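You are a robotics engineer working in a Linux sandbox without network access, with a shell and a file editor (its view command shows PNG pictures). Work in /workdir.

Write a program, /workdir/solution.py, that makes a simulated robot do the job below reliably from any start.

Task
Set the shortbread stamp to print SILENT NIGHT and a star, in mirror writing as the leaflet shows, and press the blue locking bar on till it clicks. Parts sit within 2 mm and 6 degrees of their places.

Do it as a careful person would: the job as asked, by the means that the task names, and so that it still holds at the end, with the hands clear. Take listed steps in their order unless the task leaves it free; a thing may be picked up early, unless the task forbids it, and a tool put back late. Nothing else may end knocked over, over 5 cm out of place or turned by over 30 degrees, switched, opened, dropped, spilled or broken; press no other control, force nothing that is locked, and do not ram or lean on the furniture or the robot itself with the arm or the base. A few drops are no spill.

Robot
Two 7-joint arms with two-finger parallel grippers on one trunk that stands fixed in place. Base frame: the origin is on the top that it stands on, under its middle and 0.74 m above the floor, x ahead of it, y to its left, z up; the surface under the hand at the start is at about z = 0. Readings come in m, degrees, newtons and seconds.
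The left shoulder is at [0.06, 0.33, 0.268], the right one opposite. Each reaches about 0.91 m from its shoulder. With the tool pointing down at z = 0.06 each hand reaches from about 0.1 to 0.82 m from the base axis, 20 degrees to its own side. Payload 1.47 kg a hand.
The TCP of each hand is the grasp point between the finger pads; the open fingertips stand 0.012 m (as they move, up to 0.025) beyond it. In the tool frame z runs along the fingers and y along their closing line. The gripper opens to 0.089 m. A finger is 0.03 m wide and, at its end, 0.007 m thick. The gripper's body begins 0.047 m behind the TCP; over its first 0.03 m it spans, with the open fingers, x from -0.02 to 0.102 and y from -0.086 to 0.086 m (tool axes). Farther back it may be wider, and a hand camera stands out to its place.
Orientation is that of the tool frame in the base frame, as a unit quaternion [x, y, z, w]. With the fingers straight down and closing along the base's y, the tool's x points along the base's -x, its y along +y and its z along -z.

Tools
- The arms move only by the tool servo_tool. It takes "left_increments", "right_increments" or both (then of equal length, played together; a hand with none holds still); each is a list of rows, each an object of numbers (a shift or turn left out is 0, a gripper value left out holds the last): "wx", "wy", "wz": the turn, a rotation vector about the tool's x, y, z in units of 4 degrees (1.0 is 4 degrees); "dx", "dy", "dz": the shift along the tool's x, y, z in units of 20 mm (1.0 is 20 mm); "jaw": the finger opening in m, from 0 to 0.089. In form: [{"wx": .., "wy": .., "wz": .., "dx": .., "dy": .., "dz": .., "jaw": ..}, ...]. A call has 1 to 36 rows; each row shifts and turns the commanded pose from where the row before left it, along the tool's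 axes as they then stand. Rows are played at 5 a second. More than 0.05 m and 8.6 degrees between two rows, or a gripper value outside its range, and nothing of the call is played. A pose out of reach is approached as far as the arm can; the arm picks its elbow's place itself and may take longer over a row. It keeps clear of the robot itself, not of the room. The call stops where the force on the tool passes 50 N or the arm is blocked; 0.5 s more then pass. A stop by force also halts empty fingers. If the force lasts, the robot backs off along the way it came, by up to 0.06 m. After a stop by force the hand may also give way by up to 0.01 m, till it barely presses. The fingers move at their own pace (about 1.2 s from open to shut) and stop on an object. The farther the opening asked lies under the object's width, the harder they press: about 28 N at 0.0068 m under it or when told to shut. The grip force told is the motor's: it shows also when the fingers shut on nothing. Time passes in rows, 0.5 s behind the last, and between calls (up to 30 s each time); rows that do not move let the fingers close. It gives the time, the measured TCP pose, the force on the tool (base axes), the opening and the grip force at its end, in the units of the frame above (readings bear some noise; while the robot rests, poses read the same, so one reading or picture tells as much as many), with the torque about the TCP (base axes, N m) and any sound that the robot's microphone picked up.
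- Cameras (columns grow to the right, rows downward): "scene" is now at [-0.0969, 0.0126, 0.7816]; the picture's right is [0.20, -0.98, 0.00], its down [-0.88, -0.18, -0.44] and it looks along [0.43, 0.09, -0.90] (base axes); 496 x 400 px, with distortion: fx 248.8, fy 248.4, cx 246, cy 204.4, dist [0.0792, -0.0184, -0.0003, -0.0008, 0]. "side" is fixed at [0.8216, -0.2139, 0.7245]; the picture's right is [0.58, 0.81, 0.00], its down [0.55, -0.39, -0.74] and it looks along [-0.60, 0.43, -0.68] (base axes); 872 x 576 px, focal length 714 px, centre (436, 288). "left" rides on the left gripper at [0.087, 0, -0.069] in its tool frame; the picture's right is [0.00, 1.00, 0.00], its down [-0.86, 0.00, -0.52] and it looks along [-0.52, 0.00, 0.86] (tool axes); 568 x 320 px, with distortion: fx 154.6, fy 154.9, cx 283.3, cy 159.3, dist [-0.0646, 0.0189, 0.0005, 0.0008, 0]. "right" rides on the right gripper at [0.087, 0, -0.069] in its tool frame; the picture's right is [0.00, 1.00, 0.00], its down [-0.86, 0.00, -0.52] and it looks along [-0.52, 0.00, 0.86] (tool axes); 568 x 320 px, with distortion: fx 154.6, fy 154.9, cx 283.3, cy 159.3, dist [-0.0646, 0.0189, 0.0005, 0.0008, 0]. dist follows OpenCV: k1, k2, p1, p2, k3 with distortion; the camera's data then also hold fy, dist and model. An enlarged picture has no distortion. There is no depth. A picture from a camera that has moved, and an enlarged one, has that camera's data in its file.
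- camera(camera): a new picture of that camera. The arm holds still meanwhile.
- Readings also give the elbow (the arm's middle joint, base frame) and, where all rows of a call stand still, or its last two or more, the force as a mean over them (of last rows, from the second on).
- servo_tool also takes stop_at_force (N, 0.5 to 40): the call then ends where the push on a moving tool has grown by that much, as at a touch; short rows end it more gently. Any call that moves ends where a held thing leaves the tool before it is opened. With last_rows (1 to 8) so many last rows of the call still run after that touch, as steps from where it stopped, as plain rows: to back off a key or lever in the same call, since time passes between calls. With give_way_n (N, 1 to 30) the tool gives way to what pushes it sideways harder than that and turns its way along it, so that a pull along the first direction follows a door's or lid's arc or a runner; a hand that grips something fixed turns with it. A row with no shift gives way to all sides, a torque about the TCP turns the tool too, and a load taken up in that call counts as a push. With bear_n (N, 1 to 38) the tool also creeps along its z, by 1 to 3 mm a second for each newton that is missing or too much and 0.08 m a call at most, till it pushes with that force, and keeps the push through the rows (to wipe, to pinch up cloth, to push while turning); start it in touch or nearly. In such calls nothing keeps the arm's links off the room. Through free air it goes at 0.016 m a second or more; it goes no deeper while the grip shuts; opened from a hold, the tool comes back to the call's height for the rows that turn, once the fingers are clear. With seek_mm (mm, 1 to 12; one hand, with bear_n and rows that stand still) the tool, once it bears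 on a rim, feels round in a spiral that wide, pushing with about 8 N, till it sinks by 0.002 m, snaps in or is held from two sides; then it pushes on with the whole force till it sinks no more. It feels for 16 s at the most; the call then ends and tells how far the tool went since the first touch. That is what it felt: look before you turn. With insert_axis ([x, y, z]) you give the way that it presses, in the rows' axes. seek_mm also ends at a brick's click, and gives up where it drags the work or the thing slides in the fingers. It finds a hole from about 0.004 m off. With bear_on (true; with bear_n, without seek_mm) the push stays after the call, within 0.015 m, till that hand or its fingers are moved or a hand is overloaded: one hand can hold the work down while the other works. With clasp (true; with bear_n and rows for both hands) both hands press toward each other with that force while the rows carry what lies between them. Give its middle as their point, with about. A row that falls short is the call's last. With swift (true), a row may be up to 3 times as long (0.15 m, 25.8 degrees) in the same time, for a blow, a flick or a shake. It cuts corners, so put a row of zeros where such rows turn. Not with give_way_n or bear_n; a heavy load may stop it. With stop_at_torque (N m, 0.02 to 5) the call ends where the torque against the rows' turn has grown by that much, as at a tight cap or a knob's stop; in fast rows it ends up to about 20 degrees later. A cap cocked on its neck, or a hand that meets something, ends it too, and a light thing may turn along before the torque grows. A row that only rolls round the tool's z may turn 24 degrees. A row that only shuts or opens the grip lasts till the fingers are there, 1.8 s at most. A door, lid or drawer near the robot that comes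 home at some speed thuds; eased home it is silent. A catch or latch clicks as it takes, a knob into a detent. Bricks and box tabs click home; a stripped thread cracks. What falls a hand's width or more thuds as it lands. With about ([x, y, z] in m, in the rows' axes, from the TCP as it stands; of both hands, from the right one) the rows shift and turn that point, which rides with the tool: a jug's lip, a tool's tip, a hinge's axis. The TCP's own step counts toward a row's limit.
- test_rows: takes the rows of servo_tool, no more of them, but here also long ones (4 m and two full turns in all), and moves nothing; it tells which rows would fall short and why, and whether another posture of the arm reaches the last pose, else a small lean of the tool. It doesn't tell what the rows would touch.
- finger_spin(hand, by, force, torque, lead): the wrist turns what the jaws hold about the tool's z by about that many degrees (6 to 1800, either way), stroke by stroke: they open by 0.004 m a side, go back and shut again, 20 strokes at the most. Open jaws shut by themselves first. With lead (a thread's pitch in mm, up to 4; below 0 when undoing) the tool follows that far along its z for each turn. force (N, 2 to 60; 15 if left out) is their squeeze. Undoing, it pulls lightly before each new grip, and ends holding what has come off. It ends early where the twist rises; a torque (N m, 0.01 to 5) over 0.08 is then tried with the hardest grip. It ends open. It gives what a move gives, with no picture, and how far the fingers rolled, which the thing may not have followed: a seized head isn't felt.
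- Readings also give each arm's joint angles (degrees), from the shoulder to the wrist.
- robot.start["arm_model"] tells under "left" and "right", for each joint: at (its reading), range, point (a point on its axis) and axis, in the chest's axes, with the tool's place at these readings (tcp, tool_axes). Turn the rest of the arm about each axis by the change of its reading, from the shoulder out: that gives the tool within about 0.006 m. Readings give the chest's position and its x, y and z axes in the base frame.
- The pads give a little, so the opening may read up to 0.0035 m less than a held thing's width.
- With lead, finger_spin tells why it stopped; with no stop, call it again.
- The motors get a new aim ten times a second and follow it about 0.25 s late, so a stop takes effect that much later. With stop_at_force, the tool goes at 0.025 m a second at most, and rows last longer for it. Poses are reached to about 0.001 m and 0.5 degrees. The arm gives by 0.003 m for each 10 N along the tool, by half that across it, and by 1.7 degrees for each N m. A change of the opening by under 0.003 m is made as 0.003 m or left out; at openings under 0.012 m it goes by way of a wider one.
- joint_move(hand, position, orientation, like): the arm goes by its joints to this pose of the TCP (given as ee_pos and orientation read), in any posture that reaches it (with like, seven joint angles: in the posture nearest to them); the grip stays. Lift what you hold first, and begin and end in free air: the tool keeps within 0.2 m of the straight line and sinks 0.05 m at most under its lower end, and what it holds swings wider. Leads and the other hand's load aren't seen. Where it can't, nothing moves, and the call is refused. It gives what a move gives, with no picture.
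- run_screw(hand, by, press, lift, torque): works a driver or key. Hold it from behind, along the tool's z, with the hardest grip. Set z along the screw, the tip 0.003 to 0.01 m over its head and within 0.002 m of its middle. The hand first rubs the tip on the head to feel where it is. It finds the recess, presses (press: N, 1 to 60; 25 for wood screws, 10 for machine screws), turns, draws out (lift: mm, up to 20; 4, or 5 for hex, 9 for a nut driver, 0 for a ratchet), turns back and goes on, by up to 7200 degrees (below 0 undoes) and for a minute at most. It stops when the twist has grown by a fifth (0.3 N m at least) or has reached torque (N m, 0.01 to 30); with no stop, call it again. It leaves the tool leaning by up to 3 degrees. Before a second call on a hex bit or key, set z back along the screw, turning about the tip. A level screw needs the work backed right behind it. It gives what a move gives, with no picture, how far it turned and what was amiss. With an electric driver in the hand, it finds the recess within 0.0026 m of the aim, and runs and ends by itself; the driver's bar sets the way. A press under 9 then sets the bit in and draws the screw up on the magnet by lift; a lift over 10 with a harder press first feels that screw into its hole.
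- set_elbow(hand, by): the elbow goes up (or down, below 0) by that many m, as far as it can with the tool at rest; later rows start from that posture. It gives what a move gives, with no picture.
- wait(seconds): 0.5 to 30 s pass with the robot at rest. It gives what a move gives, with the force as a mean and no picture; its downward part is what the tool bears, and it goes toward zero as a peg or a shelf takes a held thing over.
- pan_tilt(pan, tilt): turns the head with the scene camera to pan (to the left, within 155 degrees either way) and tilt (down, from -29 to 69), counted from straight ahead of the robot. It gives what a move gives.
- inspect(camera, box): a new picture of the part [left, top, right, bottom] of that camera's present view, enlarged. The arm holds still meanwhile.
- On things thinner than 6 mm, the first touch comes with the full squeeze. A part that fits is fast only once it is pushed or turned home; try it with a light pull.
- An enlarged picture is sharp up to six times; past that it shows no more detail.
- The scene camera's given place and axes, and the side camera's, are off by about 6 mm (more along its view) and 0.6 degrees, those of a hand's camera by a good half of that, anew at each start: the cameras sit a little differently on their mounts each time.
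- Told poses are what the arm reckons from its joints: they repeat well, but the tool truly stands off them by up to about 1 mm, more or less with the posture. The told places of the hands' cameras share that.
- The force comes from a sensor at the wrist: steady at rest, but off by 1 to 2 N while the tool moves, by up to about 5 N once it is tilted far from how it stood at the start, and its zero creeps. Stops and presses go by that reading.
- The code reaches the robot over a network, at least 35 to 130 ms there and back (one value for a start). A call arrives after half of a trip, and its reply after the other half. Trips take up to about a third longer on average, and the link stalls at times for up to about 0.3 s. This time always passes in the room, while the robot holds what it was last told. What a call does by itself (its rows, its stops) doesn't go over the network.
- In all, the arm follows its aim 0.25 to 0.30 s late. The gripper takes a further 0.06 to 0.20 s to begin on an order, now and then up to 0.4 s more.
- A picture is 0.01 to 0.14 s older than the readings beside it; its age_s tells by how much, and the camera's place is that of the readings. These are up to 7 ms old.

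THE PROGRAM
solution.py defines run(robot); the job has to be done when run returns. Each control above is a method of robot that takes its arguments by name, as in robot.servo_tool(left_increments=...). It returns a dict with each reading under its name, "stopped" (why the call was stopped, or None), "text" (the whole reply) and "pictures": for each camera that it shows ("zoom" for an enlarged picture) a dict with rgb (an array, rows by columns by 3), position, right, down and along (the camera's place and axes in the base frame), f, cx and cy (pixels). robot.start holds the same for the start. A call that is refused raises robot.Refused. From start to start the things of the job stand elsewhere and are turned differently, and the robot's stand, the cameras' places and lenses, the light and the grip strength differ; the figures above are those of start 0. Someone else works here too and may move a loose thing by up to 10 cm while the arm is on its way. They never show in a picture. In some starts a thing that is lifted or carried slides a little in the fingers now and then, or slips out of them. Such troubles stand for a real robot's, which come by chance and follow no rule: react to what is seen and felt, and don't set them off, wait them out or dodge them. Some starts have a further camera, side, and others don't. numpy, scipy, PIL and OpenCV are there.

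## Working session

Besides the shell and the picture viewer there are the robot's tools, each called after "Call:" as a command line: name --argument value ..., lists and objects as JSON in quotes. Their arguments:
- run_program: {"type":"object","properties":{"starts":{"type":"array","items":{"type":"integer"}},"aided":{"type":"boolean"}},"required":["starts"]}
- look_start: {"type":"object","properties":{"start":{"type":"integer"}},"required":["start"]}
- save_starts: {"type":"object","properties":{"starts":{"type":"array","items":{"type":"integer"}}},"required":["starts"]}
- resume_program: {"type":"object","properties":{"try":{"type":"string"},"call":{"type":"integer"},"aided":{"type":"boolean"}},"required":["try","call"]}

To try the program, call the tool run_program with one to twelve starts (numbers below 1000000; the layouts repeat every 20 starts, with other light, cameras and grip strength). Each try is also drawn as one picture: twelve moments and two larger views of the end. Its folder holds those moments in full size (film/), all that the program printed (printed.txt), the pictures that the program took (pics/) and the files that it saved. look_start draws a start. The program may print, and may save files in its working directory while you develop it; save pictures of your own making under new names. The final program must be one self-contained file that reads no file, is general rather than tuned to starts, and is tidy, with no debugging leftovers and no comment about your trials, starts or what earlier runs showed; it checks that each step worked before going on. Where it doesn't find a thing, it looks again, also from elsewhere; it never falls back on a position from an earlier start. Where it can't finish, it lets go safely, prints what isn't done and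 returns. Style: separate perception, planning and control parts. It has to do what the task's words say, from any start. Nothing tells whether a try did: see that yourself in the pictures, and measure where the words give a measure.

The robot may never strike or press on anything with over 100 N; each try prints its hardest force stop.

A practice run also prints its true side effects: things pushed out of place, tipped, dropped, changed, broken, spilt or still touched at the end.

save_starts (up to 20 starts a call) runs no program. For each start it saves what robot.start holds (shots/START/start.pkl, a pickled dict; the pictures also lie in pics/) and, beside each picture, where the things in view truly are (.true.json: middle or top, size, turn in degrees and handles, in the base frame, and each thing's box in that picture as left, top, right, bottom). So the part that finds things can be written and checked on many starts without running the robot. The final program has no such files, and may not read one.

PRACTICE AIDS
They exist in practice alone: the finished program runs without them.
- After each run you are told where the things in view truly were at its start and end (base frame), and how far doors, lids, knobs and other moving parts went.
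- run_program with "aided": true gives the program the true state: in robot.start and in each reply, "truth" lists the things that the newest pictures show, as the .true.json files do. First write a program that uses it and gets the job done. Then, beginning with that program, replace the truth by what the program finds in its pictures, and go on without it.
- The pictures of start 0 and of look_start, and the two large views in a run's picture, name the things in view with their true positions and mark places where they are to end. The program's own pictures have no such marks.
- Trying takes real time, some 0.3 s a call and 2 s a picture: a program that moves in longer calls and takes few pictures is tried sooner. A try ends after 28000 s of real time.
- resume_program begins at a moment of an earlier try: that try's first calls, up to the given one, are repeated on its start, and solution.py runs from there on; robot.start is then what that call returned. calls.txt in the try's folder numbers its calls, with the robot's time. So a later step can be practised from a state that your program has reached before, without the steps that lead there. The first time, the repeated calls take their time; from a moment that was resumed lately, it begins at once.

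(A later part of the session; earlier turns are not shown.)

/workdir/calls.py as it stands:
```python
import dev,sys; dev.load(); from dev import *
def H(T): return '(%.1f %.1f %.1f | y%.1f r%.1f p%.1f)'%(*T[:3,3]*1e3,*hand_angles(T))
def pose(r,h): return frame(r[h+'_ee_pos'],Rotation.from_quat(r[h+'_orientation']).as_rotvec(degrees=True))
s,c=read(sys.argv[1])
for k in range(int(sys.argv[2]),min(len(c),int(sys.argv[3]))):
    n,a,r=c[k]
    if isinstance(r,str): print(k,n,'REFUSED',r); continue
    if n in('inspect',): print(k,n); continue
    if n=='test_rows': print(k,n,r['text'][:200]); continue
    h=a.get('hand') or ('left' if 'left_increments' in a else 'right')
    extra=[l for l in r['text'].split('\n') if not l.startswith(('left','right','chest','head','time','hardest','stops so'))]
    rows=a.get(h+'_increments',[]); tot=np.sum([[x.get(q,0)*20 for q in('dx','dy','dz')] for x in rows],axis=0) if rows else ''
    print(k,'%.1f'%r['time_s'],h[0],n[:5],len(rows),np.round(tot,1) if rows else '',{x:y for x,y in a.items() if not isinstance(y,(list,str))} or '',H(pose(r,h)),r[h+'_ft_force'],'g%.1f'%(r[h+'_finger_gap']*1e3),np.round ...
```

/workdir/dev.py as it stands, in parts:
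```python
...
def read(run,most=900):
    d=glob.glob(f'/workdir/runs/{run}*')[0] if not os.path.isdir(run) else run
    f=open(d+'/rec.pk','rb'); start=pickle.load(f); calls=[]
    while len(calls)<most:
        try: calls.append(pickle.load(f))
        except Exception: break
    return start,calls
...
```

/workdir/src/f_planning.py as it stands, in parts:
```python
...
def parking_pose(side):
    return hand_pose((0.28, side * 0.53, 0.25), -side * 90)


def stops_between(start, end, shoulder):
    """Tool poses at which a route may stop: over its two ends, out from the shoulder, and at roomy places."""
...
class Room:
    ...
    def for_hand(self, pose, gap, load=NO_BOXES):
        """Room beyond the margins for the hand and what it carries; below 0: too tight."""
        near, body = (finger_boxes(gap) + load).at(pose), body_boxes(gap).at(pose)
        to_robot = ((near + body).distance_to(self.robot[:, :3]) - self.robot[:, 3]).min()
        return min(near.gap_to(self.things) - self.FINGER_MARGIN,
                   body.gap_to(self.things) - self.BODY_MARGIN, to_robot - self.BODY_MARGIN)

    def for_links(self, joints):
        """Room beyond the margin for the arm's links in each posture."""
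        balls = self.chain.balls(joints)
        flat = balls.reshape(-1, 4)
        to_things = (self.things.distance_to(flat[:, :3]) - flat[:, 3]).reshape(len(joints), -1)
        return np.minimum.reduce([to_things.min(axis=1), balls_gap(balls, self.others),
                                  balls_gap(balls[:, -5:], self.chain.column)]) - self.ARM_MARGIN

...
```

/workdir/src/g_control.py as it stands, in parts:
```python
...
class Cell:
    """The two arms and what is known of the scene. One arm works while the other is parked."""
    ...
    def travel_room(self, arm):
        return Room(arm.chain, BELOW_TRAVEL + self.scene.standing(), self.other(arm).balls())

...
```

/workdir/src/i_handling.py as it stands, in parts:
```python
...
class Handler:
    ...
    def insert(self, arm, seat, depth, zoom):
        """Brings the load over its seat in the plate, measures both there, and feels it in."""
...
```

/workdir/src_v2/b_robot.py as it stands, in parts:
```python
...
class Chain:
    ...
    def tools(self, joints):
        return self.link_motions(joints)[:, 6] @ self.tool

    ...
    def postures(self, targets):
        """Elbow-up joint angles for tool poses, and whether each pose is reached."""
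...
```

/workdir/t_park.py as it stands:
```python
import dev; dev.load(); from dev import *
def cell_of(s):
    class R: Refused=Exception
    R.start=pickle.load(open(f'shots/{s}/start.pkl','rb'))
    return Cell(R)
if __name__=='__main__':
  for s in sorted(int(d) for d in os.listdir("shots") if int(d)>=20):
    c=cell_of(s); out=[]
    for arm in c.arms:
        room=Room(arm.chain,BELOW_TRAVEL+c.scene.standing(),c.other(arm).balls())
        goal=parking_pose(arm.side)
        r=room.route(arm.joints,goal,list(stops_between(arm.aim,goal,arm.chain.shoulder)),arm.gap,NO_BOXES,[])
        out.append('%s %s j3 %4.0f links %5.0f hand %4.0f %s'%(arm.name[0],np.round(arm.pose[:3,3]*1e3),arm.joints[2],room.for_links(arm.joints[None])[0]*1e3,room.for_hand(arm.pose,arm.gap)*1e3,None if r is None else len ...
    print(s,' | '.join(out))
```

```bash
cd /workdir; python3 calls.py 020_start21 0 5 200; python3 calls.py 020_start25 0 5 200; cat > /tmp/a.py <<'EOF'
import sys; sys.path.insert(0,'/workdir')
from t_park import *
for run in ('020_start21','020_start25'):
    start,calls=read(run)
    class R: Refused=Exception
    R.start=start
    c=Cell(R)
    for n,a,r in calls: c.link.readings.update(r)
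    arm=c.arms[0]; arm.aim=arm.pose; print(arm.joints)
    room=c.travel_room(arm); goal=parking_pose(arm.side)
    for p in [goal,*stops_between(arm.aim,goal,arm.chain.shoulder)]:
        q,ok=arm.chain.postures([p]); J=np.linspace(arm.joints,q[0],10); T=arm.chain.tools(J); P=T[:,:3,3]
        print(np.round(p[:3,3],2),np.round(room.for_links(J)*1e3),'stray %.2f sink %.3f'%(np.linalg.norm(P-np.linspace(P[0],P[-1],10),axis=1).max(),min(P[0,2],P[-1,2])-P[:,2].min()),np.round([room.for_hand(t,arm.gap)*1e3 for t in T]))
EOF
python3 /tmp/a.py
```

```text
0 test_rows every row is in reach
1 3.3 r servo 12 [202.8  -0.4   0. ]  (310.3 -355.2 283.1 | y-0.1 r-0.1 p-0.1) [0.1, 0.0, 0.1] g88.8 [-117, 69, 141, 142, -37, 100, -140] 
2 8.1 l joint 0   (279.9 529.5 249.6 | y-89.9 r-0.2 p0.0) [0.1, -0.2, 0.0] g88.8 [-42, -36, 0, 145, 0, 71, 48] 
3 9.8 l servo 1 [0. 0. 0.]  (280.2 529.5 249.6 | y-90.0 r-0.2 p0.0) [0.1, -0.1, 0.0] g28.3 [-42, -36, 0, 145, 0, 71, 48] 
0 test_rows every row is in reach
1 3.1 r servo 12 [212.5  -0.   -0. ]  (309.9 -316.6 261.0 | y0.0 r0.1 p-0.0) [0.3, 0.2, -0.1] g88.8 [-121, 63, 143, 147, -32, 91, -140] 
2 7.7 l joint 0   (279.7 529.7 249.7 | y-90.0 r-0.2 p0.0) [0.2, 0.1, 0.0] g88.8 [-41, -36, -1, 145, -1, 71, 48] 
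3 9.5 l servo 1 [0. 0. 0.]  (279.9 529.7 249.8 | y-90.0 r-0.2 p0.0) [0.2, -0.1, -0.1] g28.7 [-41, -36, -1, 145, -1, 71, 48] 
[-117.2   69.2  141.1  141.8  -36.6   99.9 -140.3]
[ 0.28 -0.53  0.25] [121. 132.  81.  41.  17.  19.  46.  90. 127. 104.] stray 0.20 sink 0.162 [44. 44. 44. 20. -4.  2. 27. 44. 44. 44.]
[0.31 0.06 0.16] [121. 117. 105.  61.  41.  32.  39.  56.  79. 138.] stray 0.18 sink 0.123 [ 44.  44.  44.  41.  -7. -39. -41. -15.   2.  44.]
[ 0.31 -0.12  0.16] [121. 131.  94.  68.  50.  49.  57.  74.  93. 138.] stray 0.20 sink 0.114 [ 44.  44.  44.   9. -28. -44. -29.  -2.  10.  44.]
[ 0.31 -0.32  0.16] [121. 140.  85.  54.  34.  35.  48.  78. 101.  90.] stray 0.20 sink 0.097 [ 44.  44.  44.  -1. -30. -32. -12.  24.  21.  44.]
[ 0.28 -0.53  0.28] [121. 130.  83.  41.  16.  20.  52.  99. 125. 103.] stray 0.20 sink 0.180 [44. 44. 44. 27.  5. 14. 43. 38. 44. 44.]
[0.31 0.06 0.28] [121. 109. 108.  60.  35.  29.  36.  72. 140. 120.] stray 0.19 sink 0.188 [44. 44. 44. 40. 19.  4. 22. -0. 44. 44.]
[ 0.31 -0.12  0.28] [121. 123.  94.  62.  44.  42.  56.  92. 146. 123.] stray 0.20 sink 0.185 [44. 44. 44. 29.  4.  7. 39. 13. 44. 44.]
[ 0.31 -0.32  0.28] [121. 130.  85.  50.  27.  32.  59. 102. 140. 123.] stray 0.19 sink 0.174 [44. 44. 44. 24.  4. 20. 44. 26. 44. 44.]
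[-120.5   63.   143.   146.7  -32.3   90.6 -139.9]
[ 0.28 -0.53  0.25] [135. 139.  75.  40.  20.  23.  50.  92. 124. 104.] stray 0.19 sink 0.171 [ 44.  44.  44.   8. -14.  -5.  27.  44.  44.  44.]
[0.31 0.06 0.16] [135. 138. 104.  66.  46.  39.  43.  57.  80. 138.] stray 0.17 sink 0.122 [ 44.  44.  44.  36.  -9. -39. -39. -12.   1.  44.]
[ 0.31 -0.12  0.16] [135. 145.  94.  72.  55.  52.  61.  74.  94. 138.] stray 0.19 sink 0.120 [ 44.  44.  44.  -2. -36. -49. -31.  -2.   9.  44.]
[ 0.31 -0.32  0.16] [135. 135.  85.  55.  40.  40.  53.  81.  98.  90.] stray 0.20 sink 0.106 [ 44.  44.  38. -14. -38. -39. -16.  23.  20.  44.]
[ 0.31 -0.32  0.28] [135. 138.  82.  50.  28.  34.  59. 102. 141. 123.] stray 0.20 sink 0.167 [44. 44. 44. 32. 16. 22. 44. 44. 44. 44.]
[ 0.28 -0.53  0.28] [135. 140.  76.  41.  19.  23.  55. 100. 122. 103.] stray 0.19 sink 0.172 [44. 44. 44. 14. -5.  8. 41. 36. 44. 44.]
[0.31 0.06 0.28] [135. 130. 106.  63.  39.  33.  39.  75. 139. 120.] stray 0.19 sink 0.172 [44. 44. 44. 44. 16.  3. 24. -3. 44. 44.]
[ 0.31 -0.12  0.28] [135. 146.  92.  65.  48.  45.  58.  94. 148. 123.] stray 0.20 sink 0.173 [44. 44. 44. 18. -5.  1. 39. 11. 44. 44.]
[ 0.31 -0.32  0.28] [135. 138.  82.  50.  28.  34.  59. 102. 141. 123.] stray 0.20 sink 0.167 [44. 44. 44. 10. -5. 11. 44. 23. 44. 44.]
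```

```bash
cd /workdir && wc -l src/*.py && cat src/b_robot.py && cat src/f_planning.py
```

```text
   171 src/a_geometry.py
   120 src/b_robot.py
   254 src/c_parts.py
   206 src/d_perception.py
   449 src/e_finding.py
   335 src/f_planning.py
   271 src/g_control.py
   115 src/h_looking.py
   177 src/i_handling.py
   104 src/j_job.py
  2202 total


# =============================================================================
# The robot's shape
# =============================================================================

TOOL_DOWN = turned(Y, 180)
CAMERA_IN_TOOL = frame((0.087, 0, -0.069)) @ turned(Y, -31.14) @ turned(Z, 90)
FINGER_HALF_WIDTH = 0.015
MOST_LEAN_BACK, MOST_WRIST_ROLL = 50, 165
HEAD_POST = np.array([[0.012 - 0.1 * z, 0, z, 0.05 if z < 0.1 else 0.035]
                      for z in np.arange(0.02, 0.8, 0.04)])
ROBOT_FEET = Boxes.spanning(block(100, 100, 0, 50) + 0.01 * X,
                            *[block(width, width, 0, height) + (0.06, y, 0)
                              for y in (-0.33, 0.33) for width, height in ((124, 15), (100, 200))])


def finger_reach(gap):
    """How far the fingertips stand beyond the TCP at this opening."""
    return float(np.interp(gap, [0, 0.019, 0.03, 0.04, 0.06, 0.075, 0.089],
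                           [0.0244, 0.0252, 0.0249, 0.0242, 0.0213, 0.0175, 0.0123]))


def finger_boxes(gap):
    tip, inner, w = finger_reach(gap), gap / 2, FINGER_HALF_WIDTH
    pairs = []
    for s in (-1, 1):
        pairs += [((-w, s * inner, tip - 0.04), (w, s * (inner + 0.007), tip)),
                  ((-0.008, s * inner, tip - 0.04), (0.008, s * (inner + 0.018), tip - 0.02)),
                  ((-0.016, s * inner, tip - 0.06), (0.016, s * (inner + 0.024), tip - 0.034))]
    return Boxes.spanning(*pairs)


def body_boxes(gap):
    """The gripper's body, its knuckles and the camera on its stalk."""
    knuckle = 0.058 + 0.32 * gap
    body = Boxes.spanning(((-0.02, -0.052, -0.085), (0.02, 0.052, -0.047)),
                          ((-0.008, -knuckle, -0.075), (0.008, knuckle, -0.035)),
                          ((-0.035, -0.05, -0.15), (0.035, 0.05, -0.085)),
                          ((-0.058, -0.018, -0.125), (-0.02, 0.018, -0.078)))
    camera = Boxes.spanning(((-0.016, -0.016, -0.032), (0.016, 0.016, 0)),
                            ((-0.006, 0, -0.028), (0.006, 0.08, -0.012)))
    return body + camera.at(CAMERA_IN_TOOL)


class Chain:
    """Kinematics of one arm. Joint angles come in rows of seven, in degrees."""

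    def __init__(self, model, chest):
        self.zero = np.array(model["at"], float)
        self.limits = np.array(model["range"], float)
        self.points = apply(chest, model["point"])
        self.axes = unit(np.array(model["axis"], float) @ chest[:3, :3].T)
        self.tool = chest @ from_axes(*np.array(model["tool_axes"], float), model["tcp"])
        self.shoulder = self.points[0]
        self.column = np.array([[*self.shoulder[:2], z, r] for z, r in
                                ((0.0, 0.065), (0.05, 0.05), (0.1, 0.05), (0.15, 0.05),
                                 (0.2, 0.06), (0.268, 0.075))])
        self.link_balls = self._cover_links()

    def _cover_links(self):
        """(link, centre, radius) of balls that cover the arm from the shoulder out."""
        shoulder, _, upper, elbow, wrist, _, flange = self.points
        bend = wrist + self.axes[4] * ((elbow - wrist) @ self.axes[4]) * 0.65
        knee = flange - self.tool[:3, 2] * 0.085
        runs = ((1, shoulder, upper, 5, 0.06), (2, upper, elbow, 2, 0.07),
                (3, elbow, bend, 3, 0.065), (4, bend, wrist, 5, 0.048),
                (4, wrist - 0.035 * self.axes[5], wrist + 0.035 * self.axes[5], 2, 0.052),
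                (5, knee, flange, 3, 0.045))
        return [(link, centre, radius) for link, a, b, count, radius in runs
                for centre in np.linspace(a, b, count)]

    def link_motions(self, joints):
        angles = np.radians(joints - self.zero)
        motions = np.tile(np.eye(4), (len(joints), 7, 1, 1))
        turns = Rotation.from_rotvec((angles[:, :, None] * self.axes).reshape(-1, 3))
        motions[:, :, :3, :3] = turns.as_matrix().reshape(-1, 7, 3, 3)
        motions[:, :, :3, 3] = self.points - (motions[:, :, :3, :3] @ self.points[:, :, None])[..., 0]
        for k in range(1, 7):
            motions[:, k] = motions[:, k - 1] @ motions[:, k]
        return motions

    def tools(self, joints):
        return self.link_motions(joints)[:, 6] @ self.tool

    def balls(self, joints):
        """Balls (postures, n, 4) that cover the arm: centre and radius."""
        motions = self.link_motions(joints)
        return np.stack([np.column_stack([motions[:, link, :3, :3] @ centre + motions[:, link, :3, 3],
                                          np.full(len(joints), radius)])
                         for link, centre, radius in self.link_balls], axis=1)

    def postures(self, targets):
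        """Elbow-up joint angles for tool poses, and whether each pose is reached."""
        targets = np.asarray(targets)
        outward = targets[:, :3, 3] - 0.24 * targets[:, :3, 2] - self.shoulder
        azimuth = np.degrees(np.arctan2(outward[:, 1], outward[:, 0]))
        camera_side = np.degrees(np.arctan2(-targets[:, 0, 1], targets[:, 1, 1])) + 180
        sense = np.sign(self.axes[0, 2])
        joints = np.tile([0.0, -5, 0, 135, 0, 50, 0], (len(targets), 1))
        joints[:, 0] = sense * azimuth
        joints[:, 6] = sense * wrap(azimuth - camera_side)
        free = [0, 1, 3, 4, 5, 6]
        for _ in range(25):
            motions = self.link_motions(joints)
            tools = motions[:, 6] @ self.tool
            turn = Rotation.from_matrix(targets[:, :3, :3] @ tools[:, :3, :3].transpose(0, 2, 1))
            error = np.hstack([targets[:, :3, 3] - tools[:, :3, 3], 0.3 * turn.as_rotvec()])
            if np.abs(error).max() < 0.0005:
                break
            axes = (motions[:, :, :3, :3] @ self.axes[:, :, None])[..., 0]
            points = (motions[:, :, :3, :3] @ self.points[:, :, None])[..., 0] + motions[:, :, :3, 3]
            jac = np.concatenate([np.cross(axes, tools[:, None, :3, 3] - points), 0.3 * axes], 2)[:, free]
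            step = np.linalg.solve(jac @ jac.transpose(0, 2, 1) + 2e-4 * np.eye(6), jac @ error[:, :, None])
            step = np.degrees(step[..., 0])
            joints[:, free] += step / np.maximum(1, np.abs(step).max(axis=1, keepdims=True) / 25)
            joints[:, :6] = np.clip(joints[:, :6], self.limits[:6, 0] + 4, self.limits[:6, 1] - 4)
        joints[:, 6] = wrap(joints[:, 6])
        natural = (joints[:, 1] > -MOST_LEAN_BACK) & (np.abs(joints[:, 6]) < MOST_WRIST_ROLL)
        return joints, natural & (np.abs(error).max(axis=1) < 0.002)


# =============================================================================
# Planning: room to move, routes and viewpoints
# =============================================================================

ROW_SHIFT, ROW_TURN = 0.04, 8.0
TRAVEL_HEIGHT, ROOMY_X = 0.060, 0.31
BELOW_TRAVEL = Boxes.spanning(((-1, -1, -0.1), (1, 1, 0.044)))


def hand_pose(pos, yaw, pitch=0.0, roll=0.0):
    """The tool pointing down, turned by yaw; a pitch above 0 raises its camera."""
    return frame(pos) @ turned(Z, yaw) @ turned(X, roll) @ TOOL_DOWN @ turned(Y, pitch)


def hand_angles(pose):
    """Yaw, roll and pitch of a tool pose."""
    return Rotation.from_matrix((pose @ TOOL_DOWN)[:3, :3]).as_euler("ZXY", degrees=True)


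def yaws_near(yaw, step=30):
    """Yaws all round the circle, the nearest to this one first."""
    return sorted(range(0, 360, step), key=lambda other: abs(wrap(other - yaw)))


def backed(pose, by):
    return pose @ frame(-by * Z)


def raised(pose, gap, load=NO_BOXES):
    """A tool pose, lifted till the hand and its load are high enough to travel."""
    lowest = (finger_boxes(gap) + load + body_boxes(gap).grown(6 * MM)).at(pose).lowest()
    return shifted(pose, Z * max(0, TRAVEL_HEIGHT - lowest))


def hover(pose, gap, load=NO_BOXES):
    """The tool pose from which the hand looks at its work before it goes in."""
    return raised(backed(pose, 0.03), gap, load)


def sweep(start, end, shift=ROW_SHIFT):
    """Evenly spaced tool poses after start up to end."""
    first, last = hand_angles(start), hand_angles(end)
    change = wrap(last - first)
    span = np.hypot(change[0], change[2]) + abs(change[1])
    count = max(1, int(np.ceil(distance(start, end) / shift)), int(np.ceil(span / ROW_TURN)))
    poses = []
    for part in np.arange(1, count + 1) / count:
        yaw, roll, pitch = first + part * change
        poses.append(hand_pose(start[:3, 3] + part * (end[:3, 3] - start[:3, 3]), yaw, pitch, roll))
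    return poses


def viewpoint(target, reach, yaw, pitch=0.0, slant=28.0):
    """The tool pose whose camera has the target this far off, slant degrees off the fingers' line."""
    pose = hand_pose((0, 0, 0), yaw, pitch)
    sight = np.array([-np.sin(np.radians(slant)), 0, np.cos(np.radians(slant))])
    return shifted(pose, target - apply(pose, CAMERA_IN_TOOL[:3, 3] + reach * sight))


def close_viewpoints(target, yaw, earlier=()):
    """Tool poses for a close look at a target, from a side that differs from those of the earlier views."""
    for reach, pitch, turn in itertools.product((0.19, 0.25, 0.32), (0, -15, 20), yaws_near(yaw)):
        pose = viewpoint(target, reach, turn, pitch)
        sight = unit(apply(pose, CAMERA_IN_TOOL[:3, 3]) - target)
        if all(sight @ unit(view.eye - target) < np.cos(np.radians(32)) for view in earlier):
            yield pose


def overview_points(y, side):
    """Tool poses from which an arm's camera looks down from this y on its half of the board."""
    for height, x, turn in itertools.product((0.52, 0.46), (0.3, 0.35), (0, 15, -15)):
        yield viewpoint(np.array([x, y, 0]), height, turn - side * 90, 18, 18)


def parking_pose(side):
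    return hand_pose((0.28, side * 0.53, 0.25), -side * 90)


def stops_between(start, end, shoulder):
    """Tool poses at which a route may stop: over its two ends, out from the shoulder, and at roomy places."""
    for pose in (start, end):
        outward = (pose[:3, 3] - shoulder) * (1, 1, 0)
        if np.linalg.norm(outward) < 0.25:
            yield shifted(pose, 0.28 * unit(outward) - outward)
    for height in (0.16, 0.28):
        yield from (shifted(pose, Z * (height - pose[2, 3])) for pose in (start, end) if pose[2, 3] < height - 0.01)
        yield from (hand_pose((ROOMY_X, np.sign(shoulder[1]) * y, height), 180) for y in (-0.06, 0.12, 0.32))


def balls_gap(a, b):
    apart = np.linalg.norm(a[..., :, None, :3] - b[:, :3], axis=-1)
    return (apart - a[..., :, None, 3] - b[:, 3]).min(axis=(-2, -1))


class Room:
    """Tells how much room one arm has among the things and the rest of the robot."""
    FINGER_MARGIN, BODY_MARGIN, ARM_MARGIN = 1.5 * MM, 6 * MM, 8 * MM
    COLUMN_MARGIN, OTHER_ARM_MARGIN = 10 * MM, 48 * MM
    JOINT_LEVERS = np.radians([0.45, 0.45, 0.3, 0.4, 0.15, 0.25, 0.1])

    def __init__(self, chain, things, other_arm, avoided=()):
        self.chain, self.things, self.avoided = chain, things, avoided
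        self.others = np.vstack([HEAD_POST, other_arm + (0, 0, 0, self.OTHER_ARM_MARGIN)])
        self.robot = np.vstack([self.others, chain.column + (0, 0, 0, self.COLUMN_MARGIN)])

    def for_hand(self, pose, gap, load=NO_BOXES):
        """Room beyond the margins for the hand and what it carries; below 0: too tight."""
        near, body = (finger_boxes(gap) + load).at(pose), body_boxes(gap).at(pose)
        to_robot = ((near + body).distance_to(self.robot[:, :3]) - self.robot[:, 3]).min()
        return min(near.gap_to(self.things) - self.FINGER_MARGIN,
                   body.gap_to(self.things) - self.BODY_MARGIN, to_robot - self.BODY_MARGIN)

    def for_links(self, joints):
        """Room beyond the margin for the arm's links in each posture."""
        balls = self.chain.balls(joints)
        flat = balls.reshape(-1, 4)
        to_things = (self.things.distance_to(flat[:, :3]) - flat[:, 3]).reshape(len(joints), -1)
        return np.minimum.reduce([to_things.min(axis=1), balls_gap(balls, self.others),
                                  balls_gap(balls[:, -5:], self.chain.column)]) - self.ARM_MARGIN

    def admits(self, poses, gap, load=NO_BOXES):
        if any(self.for_hand(pose, gap, load) < 0 for pose in poses):
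            return False
        joints, reached = self.chain.postures(poses)
        return reached.all() and self.for_links(joints).min() >= 0

    def lets_in(self, pose, gap):
        """Whether the hand can come down to this pose from its hover."""
        if any(distance(pose, other) < 5 * MM and angle_between(pose, other) < 10 for other in self.avoided):
            return False
        near = backed(pose, 0.018)
        return self.admits([pose, backed(pose, 0.009), near, *sweep(near, hover(pose, gap), shift=0.015)], gap)

    def lets_swing(self, start, end, gap, load):
        """Whether the arm is free to go from one posture straight to another."""
        joints = np.linspace(start, end, 2 + int(self.swing_length(start, end) / 0.012))
        links, tools = self.for_links(joints), self.chain.tools(joints)
        if links.min() < min(0, links[0] - MM) or not strays_little(tools):
            return False
        ends = min(self.for_hand(tool, gap, load) for tool in tools[[0, -1]])
        spare = min(12 * MM, 0.5 * ends, ends - MM)
        return all(self.for_hand(tool, gap, load) >= spare for tool in tools[1:-1])

    def swing_length(self, start, end):
        return float(np.linalg.norm((end - start) * self.JOINT_LEVERS))

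    def route(self, joints, goal, stops, gap, load, barred):
        """The shortest list of (tool pose, posture) from these joints to the goal, by no barred leg; or None."""
        poses = [goal, *stops]
        postures, usable = self.chain.postures(poses)
        usable &= self.for_links(postures) >= 0
        unvisited = {k for k in np.flatnonzero(usable) if self.for_hand(poses[k], gap, load) >= 0}
        legs = []

        def branch(path, length):
            here = postures[path[-1]] if path else joints
            place = self.chain.tools(here[None])[0]
            for k in unvisited:
                if not any(end is poses[k] and distance(start, place) < 0.015 for start, end in barred):
                    so_far = length + self.swing_length(here, postures[k]) + 0.15
                    heapq.heappush(legs, (so_far + self.swing_length(postures[k], postures[0]), so_far, (*path, k)))

        branch((), 0.0)
        while legs and 0 in unvisited:
            _, length, path = heapq.heappop(legs)
            here = postures[path[-2]] if path[1:] else joints
            if path[-1] in unvisited and self.lets_swing(here, postures[path[-1]], gap, load):
                if path[-1] == 0:
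                    return [(poses[k], postures[k]) for k in path]
                unvisited.remove(path[-1])
                branch(path, length)
        return None


def strays_little(tools):
    """Whether a swing keeps as near to its straight line as the robot demands."""
    places = tools[:, :3, 3]
    straight = np.linspace(places[0], places[-1], len(places))
    return (np.linalg.norm(places - straight, axis=1).max() < 0.17
            and places[:, 2].min() > straight[:, 2].min() - 0.035)


# =============================================================================
# Planning: grips and moves
# =============================================================================

PITCH_RANGE, MOST_ROLL = (-33, 60), 42
STANDING_TILTS = (0, 10, 20, 30, 38)


@dataclass
class Grip:
    """The tool's pose in a part's axes, and the gap of the jaws on the part and on the way to it."""
    tool: np.ndarray
    width: float
    opening: float


SETTING_GRIPS = [Grip(hand_pose((0, 0, 0.033), yaw), 2 * BODY[1, 1], 0.029) for yaw in (0, 180)]
BAR_GRIPS = [Grip(hand_pose((0, 0, 0.0305), yaw), 2 * HANDLE[1, 1], 0.024) for yaw in (0, 180)]


def direct_move(room, hand, part, grips, plate, seats):
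    """The grip and the seat with which one hold takes a part into the plate; or None."""
    def rolling(option):
        grip, seat = option
        roll = room.chain.postures([hand, part @ grip.tool, plate @ seat @ grip.tool])[0][:, 6]
        return np.abs(np.diff(roll)).sum() + 3 * np.maximum(np.abs(roll[1:]) - 120, 0).sum()

    for grip, seat in sorted(itertools.product(grips, seats), key=rolling):
        if room.lets_in(part @ grip.tool, grip.opening) and room.lets_in(plate @ seat @ grip.tool, grip.opening):
            return grip, seat
    return None


def pad_area(tool, box, axis, margin):
    """How many square mm of a box's side a finger pad covers when it closes along this axis."""
    spans = [np.arange(low + MM / 2, high, MM) for low, high in box.T]
    spans[axis] = [0.0]
    x, _, z = apply(inverse(tool), np.stack(np.meshgrid(*spans), axis=-1).reshape(-1, 3)).T
    return int(((np.abs(x) < FINGER_HALF_WIDTH + margin) & (z < finger_reach(0.02) + margin)).sum())


def lean_cost(pitch):
    return (pitch / np.where(pitch > 0, 50, 30)) ** 2


def release_pose(grip, pitch):
    """The tool pose of this pitch that rests a held tile on the origin, or None if the hand is in the way."""
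    pose = hand_pose((0, 0, 0), 0, pitch)
    tile = pose @ inverse(grip.tool)
    pose = shifted(pose, -np.append(apply(tile, TILE_MIDDLE)[:2], TILE_SOLID.at(tile).lowest()))
    free = PITCH_RANGE[0] <= pitch <= PITCH_RANGE[1] and finger_boxes(grip.opening).at(pose).lowest() > 2.5 * MM
    return pose if free else None


@functools.cache
def turning_holds():
    """(cost, grip, release pose) for every hold on a tile's body or foot that can put it down.

    A tile that is let go with a moderate tilt rocks onto its foot. Laying it on its side is
    the costly way out when no hold can stand it up at once.
    """
    holds = []
    for axis, pitch, across, deep in itertools.product((1, 0), range(-180, 180, 15), range(-16, 17, 4), range(-6, 13, 3)):
        tool = hand_pose(TILE_MIDDLE, 90 * (1 - axis), pitch) @ frame((across * MM, 0, deep * MM - finger_reach(0.02)))
        box = FLANGE if pad_area(tool, FLANGE, axis, 1.5 * MM) else BODY
        area = pad_area(tool, box, axis, -MM)
        if area < 50:
            continue
        grips = [Grip(turned(Z, turn) @ tool, 2 * box[1, axis], 2 * box[1, axis] + 0.011) for turn in (0, 180)]
        for tilt in (*STANDING_TILTS, LYING_TILT):
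            lean = pitch - np.copysign(tilt, pitch)
            release = release_pose(grips[0], lean)
            if release is not None:
                cost = 70 / min(area, 160) + min((tilt / 28) ** 2, 5) + lean_cost(lean)
                holds += [(cost, grip, release) for grip in grips]
    return holds


def free_spots(scene, tile):
    """Other places on the board for a tile, roomy and near ones first."""
    x, y = np.meshgrid(np.arange(0.18, 0.41, 0.01), np.arange(-0.55, 0.55, 0.01))
    spots = np.column_stack([x.ravel(), y.ravel(), np.full(x.size, BOARD_TOP)])
    spots = spots[scene.board.grown(np.array([-0.035, -0.035, 0.01])).distance_to(spots) < 0]
    room = scene.standing(but=tile).distance_to(spots + 8 * MM * Z)
    cost = np.linalg.norm(spots - tile.middle, axis=1) + np.abs(spots[:, 0] - 0.3) - 8 * np.minimum(room, 0.05)
    taken = [tile.pose[:3, 3]] * tile.upright
    for k in np.argsort(cost):
        if room[k] > 0.024 and not is_near(spots[k], taken, 0.035):
            taken.append(spots[k])
            yield spots[k]


def setting_holds(rooms, scene, tile):
    """The (room, grip) pairs by which a tile can go into its next slot, or into any if it is unread."""
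    slots = [slot for slot in scene.open_slots() if tile.letter in (slot.letter, None)]
    seats = [seat for slot in slots[:None if tile.letter is None else 1] for seat in slot.seats]
    return [(room, grip) for room, grip in itertools.product(rooms, SETTING_GRIPS)
            if any(room.lets_in(scene.plate @ seat @ grip.tool, grip.opening) for seat in seats)]


def is_handy(pose, holds):
    """Whether one of these holds can take a tile that stands at about this pose."""
    return any(room.admits([pose @ turned(Z, turn) @ grip.tool for turn in (-8, 8)], grip.opening)
               and room.lets_in(pose @ grip.tool, grip.opening) for room, grip in holds)


def tiles_to_turn(scene, row):
    """Groups of tiles whose turning may let this row go on, the most promising group first.

    Spare letters stay where they are, so a tile that can't be read is taken only for want of a letter.
    """
    letters = [slot.letter for slot in row]
    known = [tile.letter for tile in scene.tiles]
    lacking = any(letters.count(letter) > known.count(letter) for letter in letters)
    needed = [tile for tile in scene.tiles if tile.letter in [slot.letter for slot in scene.open_slots()]]
    unread = [tile for tile in scene.tiles if tile.letter is None]
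    wanted = [tile for tile in needed if tile.letter in letters] + unread * lacking
    on_plate = [tile for tile in needed + unread if scene.level_under(tile.middle) == PLATE_TOP]
    beside = [tile for tile in needed + unread if tile not in wanted
              and any(distance(tile.pose, other.pose) < 0.05 for other in wanted)]
    return on_plate, [t for t in wanted if not t.upright], [t for t in wanted if t.upright], beside


def possible_picks(room, tile):
    """The holds that can take this tile, as (grip, release pose), the best first."""
    holds = turning_holds()
    picks = tile.pose @ np.array([grip.tool for _, grip, _ in holds])
    pitch = np.degrees(np.arctan2(picks[:, 2, 0], -picks[:, 2, 2]))
    roll = np.degrees(np.arcsin(picks[:, 2, 1]))
    costs = np.array([cost for cost, _, _ in holds]) + lean_cost(pitch) + (roll / 30) ** 2
    possible = np.flatnonzero((pitch >= PITCH_RANGE[0]) & (pitch <= PITCH_RANGE[1]) & (np.abs(roll) < MOST_ROLL))
    for k in possible[np.argsort(costs[possible])]:
        _, grip, release = holds[k]
        if room.for_hand(picks[k], grip.opening) > 0.7 * MM and room.lets_in(picks[k], grip.opening):
            yield grip, release


def turning_move(room, tile, spots, next_holds):
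    """The grip and the release pose that stand a tile at a spot, handy for one of the next holds; or None."""
    def serves(spot):
        return all(any(is_handy(frame(spot) @ turned(Z, yaw), holds) for yaw in (0, 90))
                   for holds in (next_holds, [(room, grip) for grip in SETTING_GRIPS]))

    picks = list(itertools.islice(possible_picks(room, tile), 1))
    spots = list(itertools.islice(filter(serves, spots), 6)) if picks else []
    for grip, release in itertools.islice(possible_picks(room, tile), 12):
        for spot, yaw in itertools.product(spots, yaws_near(hand_angles(tile.pose @ grip.tool)[0])):
            down = frame(spot) @ turned(Z, yaw) @ release
            if room.lets_in(down, grip.opening) and is_handy(levelled(down @ inverse(grip.tool), BOARD_TOP), next_holds):
                return grip, down
    return None
```

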